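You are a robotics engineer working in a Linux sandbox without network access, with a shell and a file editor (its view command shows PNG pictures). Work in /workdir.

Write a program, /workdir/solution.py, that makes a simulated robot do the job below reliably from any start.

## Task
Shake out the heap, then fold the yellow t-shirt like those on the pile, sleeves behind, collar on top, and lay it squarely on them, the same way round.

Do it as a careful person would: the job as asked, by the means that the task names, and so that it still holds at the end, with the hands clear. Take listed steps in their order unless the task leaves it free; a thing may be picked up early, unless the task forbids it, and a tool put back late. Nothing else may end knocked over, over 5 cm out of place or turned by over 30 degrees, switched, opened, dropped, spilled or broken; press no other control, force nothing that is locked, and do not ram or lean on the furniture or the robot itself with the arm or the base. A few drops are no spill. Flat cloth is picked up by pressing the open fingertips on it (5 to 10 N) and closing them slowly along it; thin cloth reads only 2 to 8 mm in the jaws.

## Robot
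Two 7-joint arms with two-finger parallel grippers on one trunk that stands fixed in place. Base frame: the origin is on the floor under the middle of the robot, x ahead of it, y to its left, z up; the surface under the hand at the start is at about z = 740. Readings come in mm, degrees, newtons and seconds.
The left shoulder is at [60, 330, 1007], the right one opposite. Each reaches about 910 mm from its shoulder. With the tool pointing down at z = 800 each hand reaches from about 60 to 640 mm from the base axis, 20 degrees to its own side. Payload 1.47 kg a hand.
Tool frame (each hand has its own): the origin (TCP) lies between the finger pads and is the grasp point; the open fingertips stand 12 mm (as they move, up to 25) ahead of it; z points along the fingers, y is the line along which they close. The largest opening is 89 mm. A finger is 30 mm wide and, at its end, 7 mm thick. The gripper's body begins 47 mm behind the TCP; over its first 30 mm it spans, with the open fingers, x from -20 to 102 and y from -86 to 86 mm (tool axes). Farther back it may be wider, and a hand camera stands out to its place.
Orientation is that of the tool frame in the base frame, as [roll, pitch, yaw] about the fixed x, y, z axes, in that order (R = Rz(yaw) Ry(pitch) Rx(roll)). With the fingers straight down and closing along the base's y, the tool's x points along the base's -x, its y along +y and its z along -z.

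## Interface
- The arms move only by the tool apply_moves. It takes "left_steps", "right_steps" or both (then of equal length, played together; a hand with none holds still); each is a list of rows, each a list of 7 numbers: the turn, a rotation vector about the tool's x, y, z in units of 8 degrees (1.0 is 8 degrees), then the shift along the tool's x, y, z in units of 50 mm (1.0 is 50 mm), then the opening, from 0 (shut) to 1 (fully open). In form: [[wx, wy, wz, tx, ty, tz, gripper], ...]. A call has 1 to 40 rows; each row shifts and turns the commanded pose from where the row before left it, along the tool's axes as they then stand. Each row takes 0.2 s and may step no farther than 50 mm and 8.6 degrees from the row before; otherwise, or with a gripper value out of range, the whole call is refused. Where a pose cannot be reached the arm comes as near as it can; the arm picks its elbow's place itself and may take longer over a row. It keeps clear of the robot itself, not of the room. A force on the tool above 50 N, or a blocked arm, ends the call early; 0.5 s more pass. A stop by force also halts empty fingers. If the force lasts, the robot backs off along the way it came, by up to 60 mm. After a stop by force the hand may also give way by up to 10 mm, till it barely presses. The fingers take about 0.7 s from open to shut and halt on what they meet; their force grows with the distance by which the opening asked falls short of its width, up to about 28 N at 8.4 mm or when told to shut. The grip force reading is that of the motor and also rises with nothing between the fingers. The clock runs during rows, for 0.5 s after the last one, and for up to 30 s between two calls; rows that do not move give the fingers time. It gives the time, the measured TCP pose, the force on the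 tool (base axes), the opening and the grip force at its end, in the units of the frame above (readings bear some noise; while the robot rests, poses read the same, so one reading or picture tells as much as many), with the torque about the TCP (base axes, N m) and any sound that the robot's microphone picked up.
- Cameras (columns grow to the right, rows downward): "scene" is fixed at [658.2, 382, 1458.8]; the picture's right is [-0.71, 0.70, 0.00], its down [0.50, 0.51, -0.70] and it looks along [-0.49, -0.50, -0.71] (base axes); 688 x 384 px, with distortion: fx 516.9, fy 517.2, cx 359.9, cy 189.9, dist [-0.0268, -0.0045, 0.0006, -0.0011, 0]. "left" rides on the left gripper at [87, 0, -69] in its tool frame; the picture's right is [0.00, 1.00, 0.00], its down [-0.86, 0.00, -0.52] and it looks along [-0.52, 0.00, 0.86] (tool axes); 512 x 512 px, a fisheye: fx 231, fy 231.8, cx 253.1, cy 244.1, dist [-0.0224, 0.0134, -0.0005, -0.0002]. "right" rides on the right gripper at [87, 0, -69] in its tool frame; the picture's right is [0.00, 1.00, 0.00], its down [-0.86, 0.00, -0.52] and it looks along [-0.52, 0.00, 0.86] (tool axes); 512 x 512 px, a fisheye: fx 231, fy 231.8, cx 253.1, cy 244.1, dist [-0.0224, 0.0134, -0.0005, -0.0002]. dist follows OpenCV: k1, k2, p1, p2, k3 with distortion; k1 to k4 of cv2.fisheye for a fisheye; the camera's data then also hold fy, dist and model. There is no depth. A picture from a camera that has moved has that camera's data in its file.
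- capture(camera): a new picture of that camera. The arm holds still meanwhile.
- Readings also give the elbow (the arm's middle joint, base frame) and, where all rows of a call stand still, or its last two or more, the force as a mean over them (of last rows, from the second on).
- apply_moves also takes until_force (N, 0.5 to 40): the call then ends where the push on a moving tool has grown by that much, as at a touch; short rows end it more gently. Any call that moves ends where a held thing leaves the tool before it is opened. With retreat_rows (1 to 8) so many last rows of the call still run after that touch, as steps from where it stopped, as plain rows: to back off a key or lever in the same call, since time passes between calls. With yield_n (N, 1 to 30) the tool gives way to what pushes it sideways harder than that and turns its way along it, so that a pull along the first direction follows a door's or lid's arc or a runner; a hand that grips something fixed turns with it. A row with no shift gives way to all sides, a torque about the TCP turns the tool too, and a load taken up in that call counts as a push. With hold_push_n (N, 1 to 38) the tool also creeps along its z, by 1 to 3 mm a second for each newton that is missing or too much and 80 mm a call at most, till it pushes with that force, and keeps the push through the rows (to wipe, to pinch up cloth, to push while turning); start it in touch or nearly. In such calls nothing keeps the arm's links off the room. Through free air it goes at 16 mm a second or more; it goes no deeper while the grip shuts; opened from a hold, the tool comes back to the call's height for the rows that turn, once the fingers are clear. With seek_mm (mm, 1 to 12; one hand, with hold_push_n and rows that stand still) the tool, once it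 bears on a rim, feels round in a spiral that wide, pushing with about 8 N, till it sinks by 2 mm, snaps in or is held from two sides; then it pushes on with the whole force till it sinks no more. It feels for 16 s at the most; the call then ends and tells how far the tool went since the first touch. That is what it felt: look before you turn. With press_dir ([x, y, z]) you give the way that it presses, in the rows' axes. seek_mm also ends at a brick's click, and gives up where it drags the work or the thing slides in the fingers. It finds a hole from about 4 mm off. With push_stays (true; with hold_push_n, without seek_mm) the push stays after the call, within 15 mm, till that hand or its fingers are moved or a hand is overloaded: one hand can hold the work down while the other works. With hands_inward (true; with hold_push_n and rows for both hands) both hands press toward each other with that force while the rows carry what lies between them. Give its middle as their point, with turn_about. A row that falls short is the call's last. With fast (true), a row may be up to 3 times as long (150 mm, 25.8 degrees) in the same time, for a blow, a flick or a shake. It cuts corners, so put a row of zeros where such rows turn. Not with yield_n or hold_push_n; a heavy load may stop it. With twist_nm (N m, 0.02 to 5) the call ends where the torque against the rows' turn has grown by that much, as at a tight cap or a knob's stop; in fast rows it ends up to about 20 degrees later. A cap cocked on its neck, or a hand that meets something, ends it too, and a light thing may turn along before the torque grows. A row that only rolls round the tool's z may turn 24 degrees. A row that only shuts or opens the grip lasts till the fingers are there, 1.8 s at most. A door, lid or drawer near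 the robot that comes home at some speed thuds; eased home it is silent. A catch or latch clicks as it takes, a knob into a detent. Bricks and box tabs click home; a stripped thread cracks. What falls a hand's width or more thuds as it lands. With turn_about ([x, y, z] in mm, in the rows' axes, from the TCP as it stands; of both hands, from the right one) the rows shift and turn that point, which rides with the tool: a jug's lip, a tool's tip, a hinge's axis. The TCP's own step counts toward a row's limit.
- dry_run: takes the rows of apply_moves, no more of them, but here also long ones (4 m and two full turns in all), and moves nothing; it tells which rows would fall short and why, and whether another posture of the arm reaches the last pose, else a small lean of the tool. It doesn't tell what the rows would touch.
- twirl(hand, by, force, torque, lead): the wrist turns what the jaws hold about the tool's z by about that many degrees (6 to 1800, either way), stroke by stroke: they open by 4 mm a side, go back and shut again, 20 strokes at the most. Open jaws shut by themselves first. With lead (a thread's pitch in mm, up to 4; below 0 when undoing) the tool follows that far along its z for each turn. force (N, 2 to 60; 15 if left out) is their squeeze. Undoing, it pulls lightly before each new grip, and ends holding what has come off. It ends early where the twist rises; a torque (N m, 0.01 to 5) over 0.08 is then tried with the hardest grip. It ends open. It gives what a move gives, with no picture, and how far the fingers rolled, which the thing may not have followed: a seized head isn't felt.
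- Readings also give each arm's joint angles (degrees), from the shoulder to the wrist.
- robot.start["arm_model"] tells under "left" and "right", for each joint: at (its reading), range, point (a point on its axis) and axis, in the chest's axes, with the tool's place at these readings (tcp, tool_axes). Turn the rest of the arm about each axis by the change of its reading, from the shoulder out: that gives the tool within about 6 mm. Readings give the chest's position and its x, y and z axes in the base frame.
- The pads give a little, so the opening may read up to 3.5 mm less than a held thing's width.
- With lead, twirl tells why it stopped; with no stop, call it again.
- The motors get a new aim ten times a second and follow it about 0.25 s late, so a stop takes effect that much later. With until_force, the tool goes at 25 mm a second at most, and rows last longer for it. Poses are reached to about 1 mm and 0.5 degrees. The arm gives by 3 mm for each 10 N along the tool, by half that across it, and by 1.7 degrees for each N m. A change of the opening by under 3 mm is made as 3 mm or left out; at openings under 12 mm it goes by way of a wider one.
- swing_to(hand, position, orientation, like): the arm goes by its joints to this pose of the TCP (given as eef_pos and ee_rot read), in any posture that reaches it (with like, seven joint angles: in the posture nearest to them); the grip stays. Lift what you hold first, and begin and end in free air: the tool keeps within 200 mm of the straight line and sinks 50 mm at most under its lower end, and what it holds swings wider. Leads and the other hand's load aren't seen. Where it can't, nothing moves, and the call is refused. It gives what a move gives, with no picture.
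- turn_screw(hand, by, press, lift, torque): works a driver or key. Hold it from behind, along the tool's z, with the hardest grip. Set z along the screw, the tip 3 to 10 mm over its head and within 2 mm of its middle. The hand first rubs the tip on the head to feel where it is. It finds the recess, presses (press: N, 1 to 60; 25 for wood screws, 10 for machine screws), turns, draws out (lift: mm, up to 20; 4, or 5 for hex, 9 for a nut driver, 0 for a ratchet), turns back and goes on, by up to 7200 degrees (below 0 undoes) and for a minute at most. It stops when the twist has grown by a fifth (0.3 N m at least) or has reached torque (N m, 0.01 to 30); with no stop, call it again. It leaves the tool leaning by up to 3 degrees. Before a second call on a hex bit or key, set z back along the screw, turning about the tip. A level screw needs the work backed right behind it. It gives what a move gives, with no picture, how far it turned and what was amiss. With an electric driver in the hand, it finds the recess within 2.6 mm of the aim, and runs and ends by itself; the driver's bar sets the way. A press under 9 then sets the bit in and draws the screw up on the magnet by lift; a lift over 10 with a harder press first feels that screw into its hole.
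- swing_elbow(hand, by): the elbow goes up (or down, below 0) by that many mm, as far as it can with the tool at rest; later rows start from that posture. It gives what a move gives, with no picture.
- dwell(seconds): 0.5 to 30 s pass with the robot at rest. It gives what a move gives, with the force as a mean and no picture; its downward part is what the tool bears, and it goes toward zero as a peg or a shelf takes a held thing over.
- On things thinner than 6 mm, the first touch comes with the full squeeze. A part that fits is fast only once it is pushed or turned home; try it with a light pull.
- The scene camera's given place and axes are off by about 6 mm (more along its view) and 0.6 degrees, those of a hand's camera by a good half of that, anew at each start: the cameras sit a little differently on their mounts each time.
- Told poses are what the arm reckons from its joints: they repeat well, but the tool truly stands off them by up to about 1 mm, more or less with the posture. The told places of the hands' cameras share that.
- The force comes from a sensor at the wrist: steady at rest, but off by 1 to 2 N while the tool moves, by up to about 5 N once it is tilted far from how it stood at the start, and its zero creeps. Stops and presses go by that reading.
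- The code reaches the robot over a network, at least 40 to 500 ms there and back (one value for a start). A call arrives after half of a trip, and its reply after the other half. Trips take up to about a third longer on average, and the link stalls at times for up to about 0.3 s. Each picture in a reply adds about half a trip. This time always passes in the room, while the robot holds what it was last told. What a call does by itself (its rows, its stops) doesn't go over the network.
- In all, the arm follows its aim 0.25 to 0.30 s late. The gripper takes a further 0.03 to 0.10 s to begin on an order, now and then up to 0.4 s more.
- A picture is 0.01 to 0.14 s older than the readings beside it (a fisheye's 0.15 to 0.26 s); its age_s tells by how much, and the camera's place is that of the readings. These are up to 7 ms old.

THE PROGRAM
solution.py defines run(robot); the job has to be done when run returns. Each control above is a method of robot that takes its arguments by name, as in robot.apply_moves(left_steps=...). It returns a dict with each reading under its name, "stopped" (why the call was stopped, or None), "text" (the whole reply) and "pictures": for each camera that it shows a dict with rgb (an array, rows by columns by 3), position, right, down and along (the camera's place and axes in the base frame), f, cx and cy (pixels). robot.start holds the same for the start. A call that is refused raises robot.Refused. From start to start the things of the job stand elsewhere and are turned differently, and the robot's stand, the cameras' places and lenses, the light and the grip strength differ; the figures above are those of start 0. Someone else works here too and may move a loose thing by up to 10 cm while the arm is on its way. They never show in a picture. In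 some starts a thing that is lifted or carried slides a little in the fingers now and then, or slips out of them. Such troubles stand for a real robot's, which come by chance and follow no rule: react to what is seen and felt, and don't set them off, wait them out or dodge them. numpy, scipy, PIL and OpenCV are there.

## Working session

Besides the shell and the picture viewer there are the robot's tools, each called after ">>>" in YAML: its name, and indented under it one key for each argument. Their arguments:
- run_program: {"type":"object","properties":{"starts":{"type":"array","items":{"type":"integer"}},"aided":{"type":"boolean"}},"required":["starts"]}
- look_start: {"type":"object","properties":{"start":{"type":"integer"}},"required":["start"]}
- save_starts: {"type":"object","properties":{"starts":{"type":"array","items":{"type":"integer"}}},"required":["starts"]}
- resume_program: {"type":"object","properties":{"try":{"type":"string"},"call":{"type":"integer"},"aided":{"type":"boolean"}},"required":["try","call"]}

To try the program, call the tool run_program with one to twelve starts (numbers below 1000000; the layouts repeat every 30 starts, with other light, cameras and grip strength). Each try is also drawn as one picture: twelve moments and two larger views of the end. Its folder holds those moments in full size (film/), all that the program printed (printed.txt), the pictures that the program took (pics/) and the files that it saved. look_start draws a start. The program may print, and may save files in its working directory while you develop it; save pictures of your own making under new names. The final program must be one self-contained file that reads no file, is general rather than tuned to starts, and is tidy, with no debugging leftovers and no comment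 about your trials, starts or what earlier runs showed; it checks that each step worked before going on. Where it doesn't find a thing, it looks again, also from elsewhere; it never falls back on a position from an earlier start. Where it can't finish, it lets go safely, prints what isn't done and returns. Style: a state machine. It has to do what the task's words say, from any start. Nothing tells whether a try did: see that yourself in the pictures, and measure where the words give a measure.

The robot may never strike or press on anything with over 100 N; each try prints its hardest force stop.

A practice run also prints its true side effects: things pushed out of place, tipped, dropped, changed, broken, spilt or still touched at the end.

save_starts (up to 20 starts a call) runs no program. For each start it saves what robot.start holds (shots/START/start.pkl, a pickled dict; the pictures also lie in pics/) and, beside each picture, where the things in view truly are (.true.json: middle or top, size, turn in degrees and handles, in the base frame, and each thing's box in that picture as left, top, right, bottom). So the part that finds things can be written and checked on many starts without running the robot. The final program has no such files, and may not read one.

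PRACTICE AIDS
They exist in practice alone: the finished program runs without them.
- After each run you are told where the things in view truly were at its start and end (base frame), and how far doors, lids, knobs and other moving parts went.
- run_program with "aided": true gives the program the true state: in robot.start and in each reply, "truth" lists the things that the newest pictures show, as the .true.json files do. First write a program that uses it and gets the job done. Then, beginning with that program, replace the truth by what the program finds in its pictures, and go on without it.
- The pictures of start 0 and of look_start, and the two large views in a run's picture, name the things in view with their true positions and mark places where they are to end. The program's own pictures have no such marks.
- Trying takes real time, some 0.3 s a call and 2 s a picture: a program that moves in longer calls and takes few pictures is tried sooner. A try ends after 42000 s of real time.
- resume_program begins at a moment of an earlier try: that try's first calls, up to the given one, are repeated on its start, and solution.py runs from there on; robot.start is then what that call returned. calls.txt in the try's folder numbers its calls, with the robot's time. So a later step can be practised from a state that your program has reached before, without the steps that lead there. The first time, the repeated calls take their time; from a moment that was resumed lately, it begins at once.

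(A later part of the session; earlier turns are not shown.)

```bash
cd /workdir; cat src/job.py
```

```text
import numpy as np
from vision import *
from motion import *

FOLDED_LENGTH, FOLDED_WIDTH = 228.0, 186.0
HEM_X = 233.0
OPT = dict(trail=25, taut=3, lays=2, far=170, near=120, lean=35, over=14, via=65, landing=10, opening=0.36, creases=(87, 94),
           stack_opening=0.8, pile_trail=20, top=12, edge=18, toe=0, slack=30, early=1, late=0.3, wall=75, apart=160,
           pull=3, length=228, goal=18, drift=12, rows=10)


def yaw_for(closing, preferred):
    """The yaw nearest the preferred one at which the fingers close along a line."""
    return preferred + (heading(closing) - preferred) % 180 - 90


def wrapped(degrees):
    return (degrees + 180) % 360 - 180


def in_reach(hand, point):
    return 190 < np.linalg.norm(point - SHOULDERS[hand][:2]) < 700 and point[0] > 200


def paired(points, leftward=90):
    """Shares two points out among the hands."""
    return dict(zip(HANDS, sorted(points, key=lambda point: -point @ toward(leftward))))


class Job:
    """The state machine. Each state is a method that returns the next state."""

    def __init__(self, robot):
        self.hands = Hands(robot)
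        self.shirt = self.layout = self.pile = self.clearance = None
        self.things = np.zeros(View.SHAPE, bool)
        self.shakes = self.lays = 0
        self.ahead = toward(0)

    def run(self):
        state = self.start
        while state:
            try:
                state = state()
            except Mishap as mishap:
                print(f'{state.__name__}: {mishap}')
                state = self.recover

    def start(self):
        for hand in ('right', 'left'):
            self.hands.settle(hand)
        self.pile = self.find_pile()
        return self.survey

    def recover(self):
        """Lays down what is still held, in the middle of the free table."""
        hands = self.hands
        for hand in HANDS:
            hands.resync(hand)
        idle = [hand for hand in HANDS if hand not in hands.holding]
        hands.move(leg(**{hand: aim(grip=PINCH_OPENING) for hand in idle}, rows=2) if idle else leg(aim(), aim()),
                   leg(**{hand: aim(z=max(hands.height(hand), TABLE + 110)) for hand in HANDS}, speed=200))
        if hands.holding:
            aside = {hand: aim((400, 380 if hand == 'left' else -300), 1150, YAWS[hand], 0) for hand in idle}
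            shift = np.array([400, 90]) - np.mean([hands.xy(hand) for hand in hands.holding], axis=0)
            hands.move(*[leg(**aside)] * bool(idle),
                       *[leg(**{hand: aim(hands.xy(hand) + shift + (ahead, 0), TABLE + lift, lean=0)
                                for hand in hands.holding}, speed=300) for ahead, lift in ((60, 420), (-80, 70))])
        self.let_go()
        return self.survey

    def let_go(self, away=(0, 0), opening=0.22):
        """Opens the fingers a little and slides them off the cloth."""
        hands = self.hands
        hands.move(leg(aim(grip=opening), aim(grip=opening)),
                   leg(**{hand: aim(hands.xy(hand) + away, hands.height(hand) + 14) for hand in HANDS}, speed=70))

    @staticmethod
    def rest(hand):
        return aim(RESTS[hand][:2], RESTS[hand][2], YAWS[hand], 0, PINCH_OPENING)

    def withdraw(self):
        """Takes the empty hands up and back to their rests."""
        hands = self.hands
        up = {hand: aim(hands.xy(hand) + 0.12 * (RESTS[hand][:2] - hands.xy(hand)), max(hands.height(hand), TABLE + 130))
              for hand in HANDS}
        rising = [leg(**up, speed=300)] if min(map(hands.height, HANDS)) < TABLE + 129 else []
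        home = leg(self.rest('left'), self.rest('right'), speed=600)
        if abs(hands.joints('right')[2]) > 60 or np.any(hands.margin(hands.plan([*rising, home])) < (5, 15, 4)):
            hands.move(*rising, leg(left=aim(hands.xy('left') + (0, 100), 1100), right=aim()))
        else:
            hands.move(*rising, home)
        for hand in ('right', 'left'):
            hands.settle(hand)

    def look(self):
        """Finds the shirt, and notes where other things stand."""
        self.withdraw()
        view = View(self.hands.picture('left'))
        self.shirt = view.shirt()
        open_to_view = view.seen & (self.shirt.distance.values > 14)
        self.things = np.where(open_to_view, view.things(open_to_view), self.things)
        self.clearance = Field(self.things, view.ORIGIN, view.CELL)
        return self.shirt

    def find_pile(self):
        green = View(self.hands.picture('right'), PILE_TOP - 12).green()
        return Stack(green)

    def lane(self):
        """The line, ahead of the robot, along which the shirt is laid."""
        pile_edge = max(self.pile.world(end * 115, 110)[1] for end in (1, -1))
        return np.clip(pile_edge + 235, 75, 100)

    def grips(self, choices):
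        """The first set of grips that leaves the outer fingers clear of other things."""
        for grips in choices:
            fingers = [grip.xy - (45 * PINCH_OPENING + 7) * grip.inward + side * left_of(grip.inward)
                       for grip in grips.values() for side in (-15, 0, 15)]
            if self.clearance(fingers).min() > 8:
                return grips
        raise Mishap('there is no room for the fingers')

    def survey(self):
        """Looks at the shirt and picks the step that suits how it lies."""
        layout = self.layout = Layout.fit(self.look())
        if not (self.shakes and layout.hem()):
            return self.shake_out
        if layout.down[0] > -0.9:
            return self.spread
        if not layout.shows_front():
            return self.turn_round
        return self.spread if self.lays < OPT['lays'] else self.fold_sides

    def shake(self, depth):
        """Legs that shake what the hands hold, twice."""
        hands = self.hands
        strokes = [leg(**{hand: aim(z=hands.height(hand) - down) for hand in hands.holding}, speed=720)
                   for down in (depth, depth, 0, 0)]
        return strokes * 2

    def stretch(self, longest):
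        """Parts the hands till the cloth between them is taut. Gives the span for a slight pull."""
        hands = self.hands
        between = hands.xy('left') - hands.xy('right')
        more = max(longest - np.linalg.norm(between), 10) / 2 * unit(between)
        hands.move(leg(aim(hands.xy('left') + more), aim(hands.xy('right') - more), 25), until_force=2.5)
        return np.linalg.norm(hands.xy('left') - hands.xy('right')) - 10

    def far_corners(self):
        """The sleeves' tips if one of them can be told, else the two points that lie farthest apart."""
        layout, shirt = self.layout, self.shirt
        if layout.score > 400 and any(min(layout.match(side, SHOULDER, SLEEVE), layout.match(side, SLEEVE, CUFF)) > 0.6
                                      for side in (1, -1)):
            tips = [shirt.sharpest_corner(lambda point: np.linalg.norm(point - layout.world(SLEEVE * (side, 1))) < 75)
                    for side in (1, -1)]
            if not any(tip is None for tip in tips):
                return tips
        apart = np.linalg.norm(shirt.edge[:, None] - shirt.edge, axis=2)
        return shirt.edge[list(np.unravel_index(apart.argmax(), apart.shape))]

    def shake_out(self):
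        """Takes the shirt by two far corners, shakes it between them and draws it onto the table."""
        hands, shirt = self.hands, self.shirt
        self.shakes, self.lays = self.shakes + 1, 0
        tips = paired(self.far_corners())
        turn = wrapped(90 - heading(tips['left'] - tips['right']))
        inward = {hand: shirt.inward(tips[hand]) for hand in HANDS}
        hands.pinch(self.grips({hand: Grip(tips[hand] + depth * inward[hand], yaw_for(inward[hand], YAWS[hand] - turn),
                                           inward[hand]) for hand in HANDS} for depth in range(13, 80, 3)), slide=12)
        middle = self.lane()

        def pair(x, z, span, speed):
            return leg(aim((x, middle + span / 2), z, 180, 0), aim((x, middle - span / 2), z, -180, 0), speed)

        span = np.linalg.norm(hands.xy('left') - hands.xy('right'))
        hands.move(leg(aim(z=885), aim(z=885), 300), pair(480, 1135, span, 350), pair(480, 1135, max(span, 330), 200))
        hands.move(*self.shake(70))
        span = self.stretch(490)
        hands.move(pair(480, 1135, span, 100), *self.shake(85), pair(600, 1075, span, 250), pair(580, 1015, span, 200),
                   pair(335, 812, span, 225), pair(280, 800, span - 70, 200))
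        self.let_go()
        return self.survey

    def hang_by_hem(self, leftward, direction):
        """Takes both corners of the hem. Gives a function for legs that hold it taut, along the given direction."""
        hands, shirt, hem = self.hands, self.shirt, self.layout.hem()
        down, corners = left_of(unit(hem[0] - hem[1])), paired(hem, leftward)
        turn = wrapped(direction - heading(corners['left'] - corners['right']))
        hands.pinch(self.grips({hand: Grip(shirt.rim(corner + inset * unit(np.mean(hem, axis=0) - corner), down) - 15 * down,
                                           yaw_for(down, 0.9 * YAWS[hand] - turn / 2), -down)
                                for hand, corner in corners.items()} for inset in range(17, 70, 4)))
        between = hands.xy('left') - hands.xy('right')
        middle, span = hands.xy('right') + between / 2, np.linalg.norm(between) + OPT['taut']
        yaws = {hand: hands.yaw(hand) for hand in HANDS}

        def held(xy, lift, speed, share=1):
            half = span / 2 * toward(heading(between) + share * turn)
            return leg(**{hand: aim(xy + sign * half, TABLE + lift, yaws[hand] + share * turn, 0)
                          for hand, sign in zip(HANDS, (1, -1))}, speed=speed)

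        top = np.array([440.0, 100.0])
        hands.move(held(middle - 40 * down, 130, 250, 0),
                   *[held(middle + share * (top - middle), 300 + 190 * share, 350, share) for share in (0.25, 0.5, 0.75, 1)])
        return held

    def spread(self, leftward=90):
        """Hangs the shirt from its hem, shakes it and draws it onto the table with the collar away from the robot."""
        held = self.hang_by_hem(leftward, 90)
        self.lays += 1
        end = np.array([HEM_X + 30, self.lane()])
        hang, trail = HEM[1] - 22, OPT['trail']
        self.hands.move(*self.shake(70), held(end + (hang + trail + 25, 0), hang + 40, 250),
                        held(end + (hang + trail, 0), hang, 130), held(end + (70, 0), 65, 210), held(end, 12, 120))
        self.let_go((-30, 0))
        return self.survey

    def turn_round(self):
        """Lays the hem down crosswise and takes it with the other hands, so that the front comes to lie underneath."""
        held = self.hang_by_hem(90, 0)
        end = self.lane() - 130
        self.hands.move(held((420, end + 185), 430, 250), held((415, end + 175), 230, 250), held((410, end + 55), 70, 210),
                        held((410, end), 14, 140))
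        self.let_go((0, -25))
        self.layout = Layout.fit(self.look())
        return self.spread(180) if self.layout.hem() else self.shake_out

    def snapshot(self, camera='scene'):
        pass

    def fold_side(self, side, creases):
        """Lifts one side by its crease and lays it down again with the sleeve and the side's strip trailing underneath.

        The crease lies so far from the shirt's middle at the shoulder and at the hem."""
        hands, layout, shirt = self.hands, self.layout, self.shirt
        outward, down = side * layout.across, layout.down
        shoulder = shirt.rim(layout.world((side * creases[0], 25)), -down) + 21 * down
        hem = shirt.rim(layout.world((side * creases[1], HEM[1])), down) - 19 * down
        far, near = HANDS if outward[1] > 0 else HANDS[::-1]
        hands.pinch({hand: Grip(spot, yaw_for(outward, YAWS[hand]), -outward)
                     for hand, spot in ((far, shoulder), (near, hem))}, opening=OPT['opening'])
        starts = {far: hands.xy(far) - OPT['taut'] / 2 * down, near: hands.xy(near) + OPT['taut'] / 2 * down}
        lifts = {far: OPT['far'], near: OPT['near']}

        def held(back, lift, lean, speed, rows=1):
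            shares = {hand: min(lifts[hand] / lift, 1) for hand in HANDS}
            return leg(**{hand: aim(starts[hand] - back * shares[hand] * outward, TABLE + lift * shares[hand],
                                    lean=-lean * outward) for hand in HANDS}, speed=speed, rows=rows)

        top, lean, over = OPT['far'], OPT['lean'], OPT['over']
        hands.move(held(25, 75, 0, 200), held(0.85 * top, top, lean, 200), held(0.85 * top, top, lean, 200, 2),
                   held(0.62 * top, 0.82 * top, lean, 140), held(OPT['via'] - over, 60, lean, 140),
                   held(-over, OPT['landing'], lean, 110))
        self.let_go(22 * outward)
        self.layout = Layout(self.look(), layout.origin, layout.pose[2])
        return self.layout.side_fold(side)

    def fold_sides(self):
        """Folds both sides behind, so that the strip gets the pile's width."""
        half = np.array(OPT['creases'], float)
        for side in OPT.get('sides', (1, -1)):
            self.fold_side(side, half)
        return self.stack

    @staticmethod
    def abreast(centre, z, ahead, span, toe=0):
        """Both hands side by side, their fingers closing along a line.

        The right one leans away from the wall and the left one away from the right one's camera."""
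        leftward = left_of(ahead)
        spots = {hand: centre + side * span / 2 * leftward for hand, side in zip(HANDS, (1, -1))}
        right = max(-toe, (WALL + OPT['wall'] - spots['right'][1]) / 4.5)
        left = max(toe, right + (OPT['apart'] - span) / 1.7)
        return {hand: aim(spots[hand], z, yaw + heading(ahead), -lean * leftward)
                for hand, yaw, lean in zip(HANDS, (270, -90), (left, right))}

    def stack(self):
        """Lifts the strip by its middle, so that it folds in half, and draws it onto the pile with the collar on top."""
        hands, shirt = self.hands, self.shirt
        strip = Stack(shirt, -self.layout.down)
        self.pile = self.find_pile()
        fold = strip.local(shirt.edge)[:, 0].max() - OPT['length']
        leftward, opening = left_of(strip.ahead), OPT['stack_opening']
        edges = [shirt.rim(strip.world(fold, side * strip.width / 2), side * leftward) for side in (1, -1)]
        middle, span = np.mean(edges, axis=0), np.linalg.norm(edges[0] - edges[1]) - 2 * OPT['edge']
        drift = OPT['drift'] * strip.ahead
        hands.pinch({hand: Grip(pose[:2] - drift / 2, pose[3], drift / (40 * opening), pose[4:6])
                     for hand, pose in self.abreast(middle, TABLE, strip.ahead, span).items()},
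                    TABLE + 4, opening, rows=OPT['rows'])
        return self.carry(middle + drift / 2, strip.ahead, span)

    def carry(self, middle, ahead, span):
        """While the strip hangs, the hands come closer, which makes up for its sides springing open."""
        hands, pile = self.hands, self.pile
        turn = wrapped(heading(pile.ahead) - heading(ahead))
        hang, goal = OPT['length'] + 6 - 42 * OPT['stack_opening'], pile.world(OPT['goal'] - pile.length / 2, 0)

        def held(centre, z, speed, share=1, slack=1):
            return leg(**self.abreast(centre, z, toward(heading(ahead) + share * turn),
                                      span + OPT['pull'] - slack * OPT['slack'], slack * OPT['toe']), speed=speed)

        above = goal + (hang + OPT['pile_trail'] + 15) * pile.ahead
        hands.move(held(middle, TABLE + 70, 150, 0, OPT['early']), held(middle, TABLE + hang + 20, 180, 0, OPT['early']),
                   *[held(middle + share * (above - middle), PILE_TOP + hang + 25, 220, share, max(share, OPT['early']))
                     for share in np.linspace(0, 1, 5)[1:]])
        self.snapshot()
        hands.move(held(above - 15 * pile.ahead, PILE_TOP + hang - 5, 110),
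                   held(above - 75 * pile.ahead, PILE_TOP + hang - 55, 140),
                   held(goal + 65 * pile.ahead, PILE_TOP + 65, 140, slack=OPT['late']), held(goal, PILE_TOP + OPT['top'], 90, slack=0))
        self.let_go(-12 * pile.ahead, 0.3)
        return self.inspect

    def inspect(self):
        self.withdraw()
        return None


def run(robot):
    Job(robot).run()
```

```bash
cd /workdir; cat src/motion.py
```

```text
from collections import namedtuple
import numpy as np
from scipy.spatial.transform import Rotation
from vision import *

HANDS = ('left', 'right')
SHOULDERS = {'left': np.array([60.0, 330, 1007]), 'right': np.array([60.0, -330, 1007])}
RESTS = {'left': (390, 110, 1135), 'right': (420, -200, 1100)}
POSTURES = {'left': (33, -19, 0, 106, 0, 93, 33), 'right': (1, -18, 15, 109, 5, 89, 15)}
YAWS = {'left': 180, 'right': -180}
WALL = -515.0
FINGERTIP = 24.6
PINCH_OPENING = 0.36
EMPTY_GAP = 0.55
ROW_TIME = 0.2

Grip = namedtuple('Grip', 'xy yaw inward lean', defaults=[np.zeros(2), 0])


class Mishap(Exception):
    """A step did not work, so the shirt has to be looked at afresh."""


def aim(xy=None, z=None, yaw=None, lean=None, grip=None):
    """A hand's pose: fingertip place, yaw, lean of the fingers (a level vector, degrees) and opening.

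    What is left out stays as it is."""
    parts = [(xy, 2), (z, 1), (yaw, 1), (lean, 2), (grip, 1)]
    return np.concatenate([np.full(size, np.nan if part is None else part, float) for part, size in parts])


def leg(left=None, right=None, speed=500, rows=1):
    """A straight stretch of a path, in at least so many rows and at so many mm a second at most."""
    return {'left': left, 'right': right, 'speed': speed, 'rows': rows}


def tool_frame(hand, pose):
    """TCP and tool axes for a pose. The fingers lean as far as it takes to keep the arm
    from being stretched out or folded up, and its elbow from swinging out behind."""
    reach = pose[:3] - SHOULDERS[hand]
    outward = unit(reach[:2])
    leans = pose[4:6] + np.array(sorted(np.arange(-70, 80, 0.5), key=abs))[:, None] * outward
    tilts = Rotation.from_rotvec(np.c_[leans[:, 1], -leans[:, 0], np.zeros(len(leans))], degrees=True)
    fingers = tilts.apply([0, 0, -1])
    knuckle = reach - (247 + FINGERTIP) * fingers
    crosswise = knuckle - np.sum(knuckle * fingers, axis=1, keepdims=True) * fingers
    wrist = knuckle - 76 * crosswise / np.maximum(np.linalg.norm(crosswise, axis=1, keepdims=True), 1)
    span = np.linalg.norm(wrist, axis=1)
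    forearm = np.linalg.norm(wrist - np.r_[-85 * outward, 285], axis=1)
    excess = np.abs(span - np.clip(span, 172, 625)) + np.maximum(351 - forearm, 0)
    axes = (tilts[int(np.argmin(excess))] * Rotation.from_euler('z', pose[3], degrees=True)).as_matrix() * (-1, 1, -1)
    return pose[:3] - FINGERTIP * axes[:, 2], axes


class Arm:
    """Kinematics of one arm, and its bulk as a set of balls."""
    HAND_BALLS = np.array([(0, 0, 5, 20), (0, 25, -35, 24), (0, -25, -35, 24), (0, 22, -85, 38), (0, -22, -85, 38),
                           (0, 18, -130, 40), (0, -18, -130, 40), (0, 0, -185, 45), (0, 0, -247, 48),
                           (87, 0, -72, 26), (50, 0, -95, 20)], float)

    def __init__(self, model, chest):
        self.zero, self.limits = np.array(model['at']), np.array(model['range'])
        self.points, self.tcp = np.array(model['point']) + chest, np.array(model['tcp']) + chest
        self.axes = np.array([unit(axis) for axis in model['axis']])
        self.tool = Rotation.from_matrix(np.array(model['tool_axes']).T).as_matrix()

    def forward(self, angles):
        turns = Rotation.from_rotvec(self.axes * (angles - self.zero)[:, None], degrees=True).as_matrix()
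        turn, shift, points, axes = np.eye(3), np.zeros(3), [], []
        for point, axis, joint in zip(self.points, self.axes, turns):
            points.append(turn @ point + shift)
            axes.append(turn @ axis)
            shift = shift + turn @ (point - joint @ point)
            turn = turn @ joint
        return turn @ self.tcp + shift, turn @ self.tool, np.array(points), np.array(axes)

    def follow(self, angles, tcp, tool):
        """The joint angles after moving the tool straight to a pose by the least joint motion."""
        angles = np.array(angles, float)
        steps = 1 + int(np.linalg.norm(tcp - self.forward(angles)[0]) / 12)
        for remaining in [*range(steps, 0, -1), 1]:
            at, turned, points, axes = self.forward(angles)
            rates = np.vstack([np.cross(axes, at - points).T / 1000, axes.T])
            error = np.r_[(tcp - at) / 1000, Rotation.from_matrix(tool @ turned.T).as_rotvec()] / remaining
            angles += np.degrees(rates.T @ np.linalg.solve(rates @ rates.T + 1e-4 * np.eye(6), error))
        return angles

    def twisted(self, angles, twist):
        """The posture for the same tool pose in which the upper arm is twisted by so much."""
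        tcp, tool = self.forward(angles)[:2]
        angles = np.array(angles, float)
        for _ in range(60):
            angles[2] += np.clip(twist - angles[2], -8, 8)
            angles = self.follow(angles, tcp, tool)
            if abs(twist - angles[2]) < 1:
                break
        return angles

    def balls(self, angles):
        tcp, tool, points, axes = self.forward(angles)
        hand = np.c_[tcp + self.HAND_BALLS[:, :3] @ tool.T, self.HAND_BALLS[:, 3]]
        back = axes[4] * np.sign(axes[4] @ (points[3] - points[4]))
        forearm = np.c_[points[4] + np.arange(0, 350, 55)[:, None] * back, np.full(7, 50)]
        return np.vstack([hand, forearm, np.r_[points[3], 75]])


class Hands:
    """Moves both hands along paths, keeping track of their poses and of what they hold."""

    def __init__(self, robot):
        self.robot, self.reading = robot, robot.start
        chest = np.array(robot.start.get('chest position', (0, 0, 1007)))
        self.arms = {hand: Arm(robot.start['arm_model'][hand], chest) for hand in HANDS}
        self.poses = {hand: aim(0, 0, YAWS[hand], 0, 1) for hand in HANDS}
        self.frames, self.holding = {}, set()
        for hand in HANDS:
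            self.resync(hand)

    def xy(self, hand):
        return self.poses[hand][:2].copy()

    def height(self, hand):
        return self.poses[hand][2]

    def yaw(self, hand):
        return self.poses[hand][3]

    def gap(self, hand):
        return self.reading[hand + '_finger_gap']

    def joints(self, hand):
        return np.array(self.reading[hand + '_joint angles'], float)

    def measured(self, hand):
        axes = Rotation.from_euler('xyz', self.reading[hand + '_ee_rot'], degrees=True).as_matrix()
        return np.array(self.reading[hand + '_eef_pos'], float), axes

    def resync(self, hand):
        """Takes the hand's pose from the readings."""
        tcp, axes = self.frames[hand] = self.measured(hand)
        lean = unit(axes[:2, 2]) * np.degrees(np.arccos(np.clip(-axes[2, 2], -1, 1)))
        upright = Rotation.from_rotvec([-lean[1], lean[0], 0], degrees=True).as_matrix() @ axes
        yaw = self.yaw(hand) + (heading(-upright[:, 0]) - self.yaw(hand) + 180) % 360 - 180
        self.poses[hand][:6] = np.r_[tcp + FINGERTIP * axes[:, 2], yaw, lean]

    def swing(self, hand, pose, like):
        tcp, axes = tool_frame(hand, pose)
        self.reading = self.robot.swing_to(hand=hand, position=tcp.tolist(), like=like.tolist(),
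                                           orientation=Rotation.from_matrix(axes).as_euler('xyz', True).tolist())
        self.poses[hand] = pose
        self.resync(hand)

    def settle(self, hand):
        """Swings an empty hand to its rest and to the rest's posture, from which the elbow drifts with use."""
        pose = aim(RESTS[hand][:2], RESTS[hand][2], YAWS[hand], 0, self.poses[hand][6])
        like = self.arms[hand].follow(POSTURES[hand], *tool_frame(hand, pose))
        if np.abs(like - self.joints(hand)).max() > 10 or np.linalg.norm(pose[:3] - self.poses[hand][:3]) > 10:
            self.swing(hand, pose, like)

    def plan(self, legs):
        """Splits legs into rows: for each moving hand, a list of poses with their tool frames."""
        movers = [hand for hand in HANDS if any(stretch[hand] is not None for stretch in legs)]
        path = {hand: [(self.poses[hand], *self.frames[hand])] for hand in movers}
        for stretch in legs:
            starts = {hand: path[hand][-1][0] for hand in movers}
            shifts = {hand: np.zeros(7) if stretch[hand] is None else np.nan_to_num(stretch[hand] - starts[hand])
                      for hand in movers}
            longest = max(np.linalg.norm(shift[:3]) for shift in shifts.values())
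            rows = max(stretch['rows'], int(np.ceil(longest / (stretch['speed'] * ROW_TIME) - 0.01)))
            for rows in range(rows, rows + 30):
                added = {hand: [(pose, *tool_frame(hand, pose)) for pose in
                                starts[hand] + np.arange(1, rows + 1)[:, None] / rows * shifts[hand]]
                         for hand in movers}
                steps = np.vstack([self.steps(path[hand][-1:] + added[hand]) for hand in movers])
                if self.size(steps) < 2.9 and all(abs(shift[3]) < 24 * rows for shift in shifts.values()):
                    break
            for hand in movers:
                path[hand] += added[hand]
        return path

    @staticmethod
    def steps(path):
        return np.array([np.r_[Rotation.from_matrix(axes.T @ turned).as_rotvec(degrees=True) / 8,
                               axes.T @ (to - at) / 50, np.clip(pose[6], 0, 1)]
                         for (_, at, axes), (pose, to, turned) in zip(path, path[1:])])

    @staticmethod
    def size(steps):
        """The longest row, as a multiple of what a plain row may be."""
        return max(np.linalg.norm(steps[:, :3], axis=1).max() / 1.07, np.linalg.norm(steps[:, 3:6], axis=1).max())

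    def margin(self, path):
        """The least room along a path, between the arms, to the wall and to the joints' limits."""
        angles, least = {hand: self.joints(hand) for hand in HANDS}, []
        for row in range(1, len(next(iter(path.values())))):
            for hand in path:
                angles[hand] = self.arms[hand].follow(angles[hand], *path[hand][row][1:])
            left, right = (self.arms[hand].balls(angles[hand]) for hand in HANDS)
            apart = np.linalg.norm(left[:, None, :3] - right[:, :3], axis=2) - left[:, None, 3] - right[:, 3]
            wall = min(np.min(right[:, 1] - right[:, 3]), right[-1, 1] - 100) - WALL
            joints = min(np.min((angles[hand] - self.arms[hand].limits.T) * [[1], [-1]]) for hand in path)
            least.append((apart.min(), wall, joints))
        return np.min(least, axis=0)

    def move(self, *legs, **options):
        """Runs a path. Raises a Mishap if it is unsafe or ends early, or if the cloth slips out."""
        path = self.plan(legs)
        if self.margin(path).min() < 0:
            raise Mishap('the arms have no room for a move')
        steps = {hand: self.steps(path[hand]) for hand in path}
        count = len(next(iter(steps.values())))
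        for first in range(0, count, 40):
            rows = {hand + '_steps': steps[hand][first:first + 40] for hand in steps}
            fast = {'fast': True} if self.size(np.vstack(list(rows.values()))) > 0.999 else {}
            self.reading = self.robot.apply_moves(**{k: v.tolist() for k, v in rows.items()}, **fast, **options)
            strayed = False
            for hand in path:
                pose, *self.frames[hand] = path[hand][min(first + 40, count)]
                self.poses[hand] = pose.copy()
                if options or np.linalg.norm(self.measured(hand)[0] - self.frames[hand][0]) > 12:
                    strayed = not options
                    self.resync(hand)
            self.holding -= {hand for hand in path if self.poses[hand][6] > 0.05}
            slipped = {hand for hand in self.holding if self.gap(hand) < EMPTY_GAP}
            self.holding -= slipped
            if slipped:
                raise Mishap('the cloth slipped out of a hand')
            if strayed:
                raise Mishap('a move ended early')

    def pinch(self, grips, floor=TABLE, opening=PINCH_OPENING, slide=0, rows=5):
        """Presses the fingertips on the cloth and closes them along it.

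        The finger on a grip's inward side stays and the other gathers the cloth to it. A hand that
        comes up empty tries again, deeper in and pressing harder."""
        def at(inset, height):
            poses = {hand: aim(grip.xy + inset * grip.inward, floor + height, grip.yaw, grip.lean, opening)
                     for hand, grip in grips.items()}
            for hand, pose in poses.items():
                pose[2] += np.abs(tool_frame(hand, pose)[1][2, :2]) @ (15, 45 * opening + 7)
            return poses

        for deeper, height, push in ((0, 75, 7), (5, 25, 10), (10, 25, 10)):
            self.move(leg(**at(deeper - slide, height)), leg(**at(deeper - slide, 18), speed=200),
                      leg(**at(deeper - slide, 6), speed=60), *[leg(**at(deeper, 6))] * bool(slide))
            closed = {hand: aim(grip.xy + (deeper + 40 * opening) * grip.inward, grip=0) for hand, grip in grips.items()}
            self.move(leg(**{hand: aim() for hand in grips}, rows=3), leg(**closed, rows=rows), hold_push_n=push)
            self.holding |= {hand for hand in grips if self.gap(hand) >= EMPTY_GAP}
            grips = {hand: grip for hand, grip in grips.items() if hand not in self.holding}
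            if not grips:
                return
        self.move(leg(**{hand: aim(grip=opening) for hand in HANDS}, rows=2))
        raise Mishap('a pinch took no cloth')

    def picture(self, hand):
        return self.robot.capture(camera=hand)['pictures'][hand]
```

```bash
cd /workdir; cat src/vision.py; cat src/dev.py
```

```text
import cv2
import numpy as np
from scipy import ndimage

TABLE = 740.0
PILE_TOP = TABLE + 42

# Outline of the flat shirt: u runs across it, v from the collar down to the hem.
NECK, SHOULDER, SLEEVE, CUFF, ARMPIT, HEM = np.array(
    [(51, 0), (133, 45), (255, 112), (204, 193), (164, 183), (161, 420)], float)
HALF_OUTLINE = np.array([(0, 20), (28, 15), NECK, SHOULDER, SLEEVE, CUFF, ARMPIT, HEM])
OUTLINE = np.vstack([HALF_OUTLINE, HALF_OUTLINE[:0:-1] * (-1, 1)])
NECKLINE = np.array([61.0, 75.0])


def unit(v):
    v = np.asarray(v, float)
    return v / max(np.linalg.norm(v), 1e-9)


def heading(v):
    return np.degrees(np.arctan2(v[1], v[0]))


def toward(degrees):
    return np.array([np.cos(np.radians(degrees)), np.sin(np.radians(degrees))])


def left_of(v):
    return np.array([-v[1], v[0]])


def along(polygon, spacing):
    """Evenly spaced points round a closed polygon."""
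    ring = np.vstack([polygon, polygon[:1]])
    run = np.r_[0, np.cumsum(np.linalg.norm(np.diff(ring, axis=0), axis=1))]
    at = np.arange(0, run[-1], spacing)
    return np.stack([np.interp(at, run, ring[:, k]) for k in (0, 1)], 1)


def sample(grid, index):
    values = ndimage.map_coordinates(grid, index.reshape(-1, 2).T, order=1, mode='nearest')
    return values.reshape(index.shape[:-1])


class Field:
    """Signed distance in mm to the edge of a region, negative inside it."""

    def __init__(self, mask, origin, cell):
        inside = ndimage.distance_transform_edt(mask)
        outside = ndimage.distance_transform_edt(~mask)
        self.values = np.where(mask, 0.5 - inside, outside - 0.5) * cell
        self.origin, self.cell = np.asarray(origin, float), cell

    def __call__(self, points):
        return sample(self.values, (np.asarray(points, float) - self.origin) / self.cell)


def outline_field():
    origin = np.array([-420, -200])
    mask = np.zeros((840, 840), np.uint8)
    cv2.fillPoly(mask, [np.round(OUTLINE - origin)[:, ::-1].astype(np.int32)], 1)
    return Field(mask > 0, origin, 1.0)


class View:
    """A hand camera's picture, redrawn as a map of a level plane and balanced on the table's colour."""
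    ORIGIN = np.array([110.0, -560.0])
    CELL = 2.0
    SHAPE = (350, 530)

    def __init__(self, picture, height=TABLE + 2):
        self.xy = np.moveaxis(np.indices(self.SHAPE), 0, -1) * self.CELL + self.ORIGIN
        rays = np.dstack([self.xy, np.full(self.SHAPE, height)]) - picture['position']
        x, y, z = (rays @ np.asarray(picture[k]) for k in ('right', 'down', 'along'))
        radius = np.hypot(x, y) + 1e-9
        angle = np.arctan2(radius, z)
        bent = angle * np.polyval(np.r_[picture['dist'][3::-1], 1], angle ** 2)
        column = (picture['cx'] + picture['f'] * bent * x / radius).astype(np.float32)
        row = (picture['cy'] + picture['fy'] * bent * y / radius).astype(np.float32)
        rgb = cv2.GaussianBlur(np.asarray(picture['rgb'], np.float32), (0, 0), 0.6)
        rgb = cv2.remap(rgb, column, row, cv2.INTER_LINEAR)
        self.seen = (angle < 1.1) & (self.xy[..., 0] > 130)
        table = rgb[self.seen & (self.xy[..., 0] > 200) & (self.xy[..., 1] > -490) & (self.xy[..., 1] < 350)]
        low, high = np.percentile(table[:, 2], [65, 92])
        self.rgb = rgb / np.median(table[(table[:, 2] >= low) & (table[:, 2] <= high)], axis=0)

    def region(self, mask, least):
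        """The largest patch of the mask, if it covers so many square mm."""
        mask = ndimage.binary_opening(mask & self.seen, iterations=2)
        mask = ndimage.binary_closing(mask, iterations=2)
        labels, count = ndimage.label(mask)
        if not count:
            return None
        mask = ndimage.binary_fill_holes(labels == 1 + np.argmax(np.bincount(labels.ravel())[1:]))
        return Region(self, mask) if mask.sum() * self.CELL ** 2 >= least else None

    def shirt(self):
        r, g, b = np.moveaxis(self.rgb, -1, 0)
        yellow = (np.minimum(r, g) - b) / (np.maximum(r, g) + 0.03)
        return self.region((yellow > 0.29) & (g < r) & (b < 0.52 * r), 8000)

    def things(self, within):
        """Where something other than the bare table shows, in a part of the view."""
        light, dark = self.rgb.max(-1), self.rgb.min(-1)
        labels = ndimage.label(ndimage.binary_opening(within & ((dark < 0.72 * light) | (light < 0.66)), iterations=4))[0]
        return (labels > 0) & (np.bincount(labels.ravel())[labels] * self.CELL ** 2 > 3000)

    def green(self):
        r, g, b = np.moveaxis(self.rgb, -1, 0)
        return self.region((g > 1.2 * r) & (g > 1.15 * b) & (g > 0.12), 20000)


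class Region:
    """A patch of a view."""

    def __init__(self, view, mask):
        self.view, self.mask = view, mask
        self.points = view.xy[mask]
        self.area = len(self.points) * view.CELL ** 2
        self.centre = self.points.mean(0)
        self.distance = Field(mask, view.ORIGIN, view.CELL)
        ring = max(cv2.findContours(mask.astype(np.uint8), cv2.RETR_EXTERNAL, cv2.CHAIN_APPROX_NONE)[0], key=len)
        self.edge = along(ring[:, 0, ::-1] * view.CELL + view.ORIGIN, 4)

    def near(self, point, radius):
        return self.points[np.linalg.norm(self.points - point, axis=1) < radius]

    def sharpest_corner(self, allowed):
        """The allowed point of the edge that has the least cloth round it."""
        points = [point for point in self.edge if allowed(point)]
        cloth = [sum(len(self.near(point, radius)) / radius ** 2 for radius in (16, 32)) for point in points]
        return points[int(np.argmin(cloth))] if points else None

    def inward(self, tip):
        return unit(self.near(tip, 40).mean(0) - tip)

    def rim(self, point, outward, reach=40):
        """Where a line through a point near the edge leaves the patch."""
        points = point + np.arange(reach, -reach, -1)[:, None] * outward
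        inside = self.distance(points) < 0
        return points[np.argmax(inside)] if inside.any() else point

    def corner(self, point, outward, radius=35):
        """The tip near a point that stands out farthest."""
        near = self.near(point, radius)
        if len(near) < 10:
            return None
        lead = near @ outward
        return near[lead > lead.max() - 2].mean(0)


class Layout:
    """The flat shirt's outline, fitted to a patch of which a part may be folded away."""
    FIELD = outline_field()
    SAMPLES = along(OUTLINE, 5)

    def __init__(self, region, origin, angle):
        self.region = region
        self.place(np.r_[origin, angle])
        for scale in (14, 9, 6, 4):
            for _ in range(4):
                self.refine(scale)
        gaps = self.FIELD(self.local(region.edge))
        self.score = self.merit(gaps, 5).sum() * 4
        self.gaps = region.distance(self.world(self.SAMPLES))

    @staticmethod
    def merit(gaps, scale):
        return np.exp(-0.5 * (gaps / scale) ** 2) - np.clip((gaps - 2 * scale) / 15, 0, 2)

    @classmethod
    def fit(cls, region):
        cell, found = 6.0, []
        edge = np.zeros((130, 130), np.float32)
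        corner = region.centre - 65 * cell
        np.add.at(edge, tuple(np.clip(np.round((region.edge - corner) / cell).astype(int), 0, 129).T), 1)
        grid = (np.moveaxis(np.indices((131, 131)), 0, -1) - 65) * cell
        middle = np.array([0, HEM[1] / 2])
        for angle in range(0, 360, 5):
            axes = np.array([toward(angle), left_of(toward(angle))])
            kernel = cls.merit(cls.FIELD(grid @ axes.T + middle), 8).astype(np.float32)
            score = cv2.filter2D(edge, -1, kernel, borderType=cv2.BORDER_CONSTANT)[35:95, 35:95]
            best = np.array(np.unravel_index(score.argmax(), score.shape)) + 35
            found.append((score.max(), corner + best * cell - middle @ axes, angle))
        found.sort(key=lambda f: -f[0])
        return max((cls(region, origin, angle) for _, origin, angle in found[:8]), key=lambda f: f.score)

    def place(self, pose):
        self.pose, self.origin = pose, pose[:2]
        self.across = toward(pose[2])
        self.down = left_of(self.across)

    def world(self, uv):
        return self.origin + np.asarray(uv, float) @ np.array([self.across, self.down])

    def local(self, xy):
        return (np.asarray(xy, float) - self.origin) @ np.array([self.across, self.down]).T

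    def refine(self, scale):
        uv = self.local(self.region.edge)
        gap = self.FIELD(uv)
        slope = np.stack([self.FIELD(uv + d) - self.FIELD(uv - d) for d in 2 * np.eye(2)], 1) / 4
        normal = slope @ np.array([self.across, self.down])
        arm = self.region.edge - self.origin
        rate = np.c_[normal, np.radians(arm[:, 0] * normal[:, 1] - arm[:, 1] * normal[:, 0])]
        weighted = rate.T / (1 + (gap / scale) ** 2) ** 2
        self.place(self.pose + np.linalg.solve(weighted @ rate + 0.5 * np.eye(3), weighted @ gap))

    def match(self, side, start, end, tolerance=9):
        """The share of the outline between two of its corners, on one side, that the patch follows."""
        points = (start + np.linspace(0.04, 0.96, 24)[:, None] * (end - start)) * (side, 1)
        return np.mean(np.abs(self.region.distance(self.world(points))) < tolerance)

    def hem(self):
        """The hem's two corners, if it lies straight and open."""
        region = self.region
        corners = [region.corner(self.world(HEM * (side, 1)), side * self.across + self.down, 70) for side in (1, -1)]
        if any(corner is None for corner in corners) or not 275 < np.linalg.norm(corners[0] - corners[1]) < 350:
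            return None
        down = left_of(unit(corners[0] - corners[1]))
        lines = [np.linspace(*corners, 20), *(np.linspace(corner, corner - 100 * down, 8) for corner in corners)]
        return corners if np.abs(region.distance(np.vstack(lines))).max() < 24 else None

    def shows_front(self):
        """Whether the star or the front's deep neckline is in sight."""
        view = self.region.view
        rgb = view.rgb[self.region.mask & (self.region.distance.values < -12)]
        star = np.sum(rgb[:, 2] > 0.9 * rgb[:, 0]) * view.CELL ** 2 > 200
        return star or max(self.neckline(side) for side in (1, -1)) > 0.008

    def neckline(self, side):
        """How much darker the cloth is along one half of the front's neckline than beside it."""
        view = self.region.view
        light = np.log(view.rgb[..., :2].sum(-1) + 0.02)
        angles = np.radians(np.linspace(-5, 65, 24))
        normals = np.c_[side * np.sin(angles), np.cos(angles)]
        arcs = normals * NECKLINE + np.moveaxis(np.mgrid[-10:11:2, -8:15:2], 0, -1).reshape(-1, 1, 2)
        inner, seam, outer = (sample(light, (self.world(arcs + off * normals) - view.ORIGIN) / view.CELL)
                              for off in (-5, 0, 5))
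        return np.percentile(np.minimum(inner, outer) - seam, 30, axis=1).max()

    def side_fold(self, side):
        """How far from the shirt's middle the patch ends on one side, at the shoulder and at the hem."""
        uv = self.local(self.region.edge) * (side, 1)
        uv = uv[(uv[:, 0] > 0) & (uv[:, 1] > 70) & (uv[:, 1] < HEM[1] - 40)]
        if len(uv) < 20:
            return None
        line = np.polyfit(uv[:, 1], uv[:, 0], 1)
        return np.polyval(line, [SHOULDER[1], HEM[1]]), np.abs(np.polyval(line, uv[:, 1]) - uv[:, 0]).max()

    def tips(self, side):
        """The tips of one side's sleeve and hem corner, as the patch shows them."""
        outward = side * self.across
        return (self.region.corner(self.world(SLEEVE * (side, 1)), outward - 0.25 * self.down),
                self.region.corner(self.world(HEM * (side, 1)), outward + self.down))


class Stack:
    """The rectangle round a folded garment; 'ahead' points to its collar."""

    def __init__(self, region, ahead=None):
        centre, size, angle = cv2.minAreaRect(region.points.astype(np.float32))
        axis = toward(angle if size[0] > size[1] else angle + 90)
        if ahead is not None:
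            axis = max((toward(angle + 90 * k) for k in range(4)), key=lambda a: a @ ahead)
        self.region, self.centre, self.ahead = region, np.array(centre), axis
        self.square_up()
        if ahead is None and self.notch(-1) > self.notch(1):
            self.ahead = -self.ahead

    def local(self, xy):
        return (xy - self.centre) @ np.array([self.ahead, left_of(self.ahead)]).T

    def world(self, ahead, left):
        return self.centre + ahead * self.ahead + left * left_of(self.ahead)

    def square_up(self):
        """Takes the turn from the two long sides and the size from the patch's extent."""
        edge = self.local(self.region.edge)
        sides = [edge[(np.abs(edge[:, 0]) < 70) & (edge[:, 1] * s > 0)] for s in (1, -1)]
        if min(map(len, sides)) > 10:
            slope = np.mean([np.polyfit(side[:, 0], side[:, 1], 1)[0] for side in sides])
            self.ahead = unit(self.ahead + slope * left_of(self.ahead))
        low, high = np.percentile(self.local(self.region.edge), [3, 97], axis=0)
        self.centre = self.world(*(low + high) / 2)
        self.length, self.width = high - low + View.CELL

    def notch(self, end):
        """How much deeper the middle of one end lies than its flanks."""
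        depth = [self.region.distance(self.world(end * (self.length / 2 + 5), left)) for left in (-55, 0, 55)]
        return depth[1] - (depth[0] + depth[2]) / 2
import json, os, sys, time, traceback, functools
sys.path.insert(0,'/workdir/src')
import numpy as np
import job, motion, vision
from job import *
LOG=[None]
def log(*a):
    if LOG[0] is None: print(*a)
    else: print(*a,file=LOG[0],flush=True)
def r(a,n=0): return np.round(np.asarray(a,float),n).astype(int if n==0 else float).tolist()
class Stop(Exception): pass
class Spy:
    def __init__(s,robot,limit): s.r=robot; s.start=robot.start; s.Refused=robot.Refused; s.n=0; s.limit=limit; s.note=''
    def __getattr__(s,name):
        def f(**kw):
            l=getattr(s.r,name)(**kw); s.n+=1; s.last=l
            if name=='capture':
                log(s.n,'cap',kw['camera'])
                for t in l.get('truth') or []:
                    if isinstance(t,dict) and t.get('name','').startswith('yellow') and 'own_corners' in t:
                        log('     T',r(t['own_corners']+[t['neck']]),t['lies_open'],t['top_z'],'C',r(t['corners']))
            else:
                n=len(kw.get('left_steps') or kw.get('right_steps') or [])
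                log(s.n,name[:2]+str(n),'t=%.1f'%l['clock'],'|'.join('%s%s F%s g%.1f'%(h[0],r(l[h+'_eef_pos']),r(l[h+'_wrist_force']),l[h+'_finger_gap']) for h in HANDS).replace(', ',','),'e'+str(r(l.get('right_elbow',0))).replace(' ',''),'j'+str(r(l['right_joint angles'][:3])).replace(' ',''),s.note,(l['stopped'] or '')[:50],'REACH' if 'out of reach' in l['text'] else ''); s.note=''
            if l.get('clock',0)>s.limit: raise Stop()
            return l
        return f
class DevJob(Job):
    def __init__(s,robot):
        super().__init__(robot); s.spy=robot; s.states=[]
        m=s.hands.margin
        def margin(path):
            v=m(path); robot.note='m'+str(r(v)).replace(', ',',')
            if (v-(12,12,5)).min()<0:
                H=s.hands; q={h:H.joints(h) for h in HANDS}; best=(1e9,); jb=(1e9,); wb=(1e9,)
                for i in range(1,len(next(iter(path.values())))):
                    for h in path:
                        q[h]=H.arms[h].follow(q[h],*path[h][i][1:]); jb=min(jb,(np.min((q[h]-H.arms[h].limits.T)*[[1],[-1]]),i,h,r(q[h])))
                    L,R=(H.arms[h].balls(q[h]) for h in HANDS); d=np.linalg.norm(L[:,None,:3]-R[:,:3],axis=2)-L[:,None,3]-R[:,3]
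                    a,b=np.unravel_index(d.argmin(),d.shape); best=min(best,(d.min(),i,int(a),int(b),r(L[a]),r(R[b])))
                    wb=min(wb,(min(np.min(R[:,1]-R[:,3]),R[-1,1]-100),i,int(np.argmin(R[:,1]-R[:,3])),r(R[-1,:3]),r(q['right'])))
                log('   MARGIN',r(v),best[1:] if v[0]<12 else '',wb[1:] if v[1]<12 else '',jb[1:] if v[2]<5 else '')
            return v+OPT.get('lax',(15,0,0))
        s.hands.margin=margin
    def snapshot(s,camera='scene'):
        if OPT.get('snap',1): log('snap'); s.spy.capture(camera=camera)
    def run(s,state='start'):
        state=getattr(s,state); fails=0
        while state:
            log('==',state.__name__); s.states.append(''.join(w[0] for w in state.__name__.split('_')) if '_' in state.__name__ else state.__name__[:3])
            try: state=state()
            except Mishap as e:
                log('MISHAP',e); state=s.recover; fails+=1
                if fails>OPT.get('fails',2): return
    def survey(s):
        nxt=super().survey(); s.fitlog(); return nxt
    def fitlog(s):
        L=s.layout
        log('   fit',round(L.score),'area',round(s.shirt.area/100),r(L.pose),'front',L.shows_front(),'hem',bool(L.hem()),[[r(10*L.match(sd,a,b,11)) for a,b in((NECK,SLEEVE),(SLEEVE,CUFF),(ARMPIT,HEM),(HEM,HEM*(0,1)))] for sd in(1,-1)],'folds',[(r(f[0]),r(f[1])) if f else None for f in (L.side_fold(1),L.side_fold(-1))])
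    def fold_side(s,side,creases):
        log('   crease',side,r(creases)); v=super().fold_side(side,creases); s.fitlog(); return v
    def look(s):
        R=super().look(); B=Stack(R,s.ahead); log('   box',r(B.centre),r(heading(B.ahead)),r([B.length,B.width]),'fill',r(100*R.area/B.length/B.width)); return R
    def inspect(s):
        s.withdraw()
        y=View(s.hands.picture('right'),PILE_TOP+10).shirt(); B=Stack(y,s.pile.ahead)
        t=('RESULT off',r(s.pile.local(B.centre)),'turn',r(heading(B.ahead)-heading(s.pile.ahead)),'size',r([B.length,B.width]),'pile',r([s.pile.length,s.pile.width]))
        log('  ',*t); s.states.append(' '.join(map(str,t)))
        log('TRUTH',json.dumps([t for t in s.spy.last.get('truth') or [] if 'shirt' in t['name']]))
        s.spy.capture(camera='scene')
        if OPT.get('snap',1):
            s.hands.move(leg(right=aim(s.pile.centre+(-87,0),1010))); s.spy.capture(camera='right')
def go(robot,cls=DevJob,limit=220,state='start',file=False,**opt):
    if file: LOG[0]=open('log.txt','w')
    OPT.update(opt); log(OPT); J=cls(Spy(robot,limit))
    try: J.run(state)
    except Stop: J.states.append('TIME')
    except Exception: log(traceback.format_exc()); J.states.append(traceback.format_exc()[-200:])
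    print(*[x for x in J.states if x!='sur'])
```

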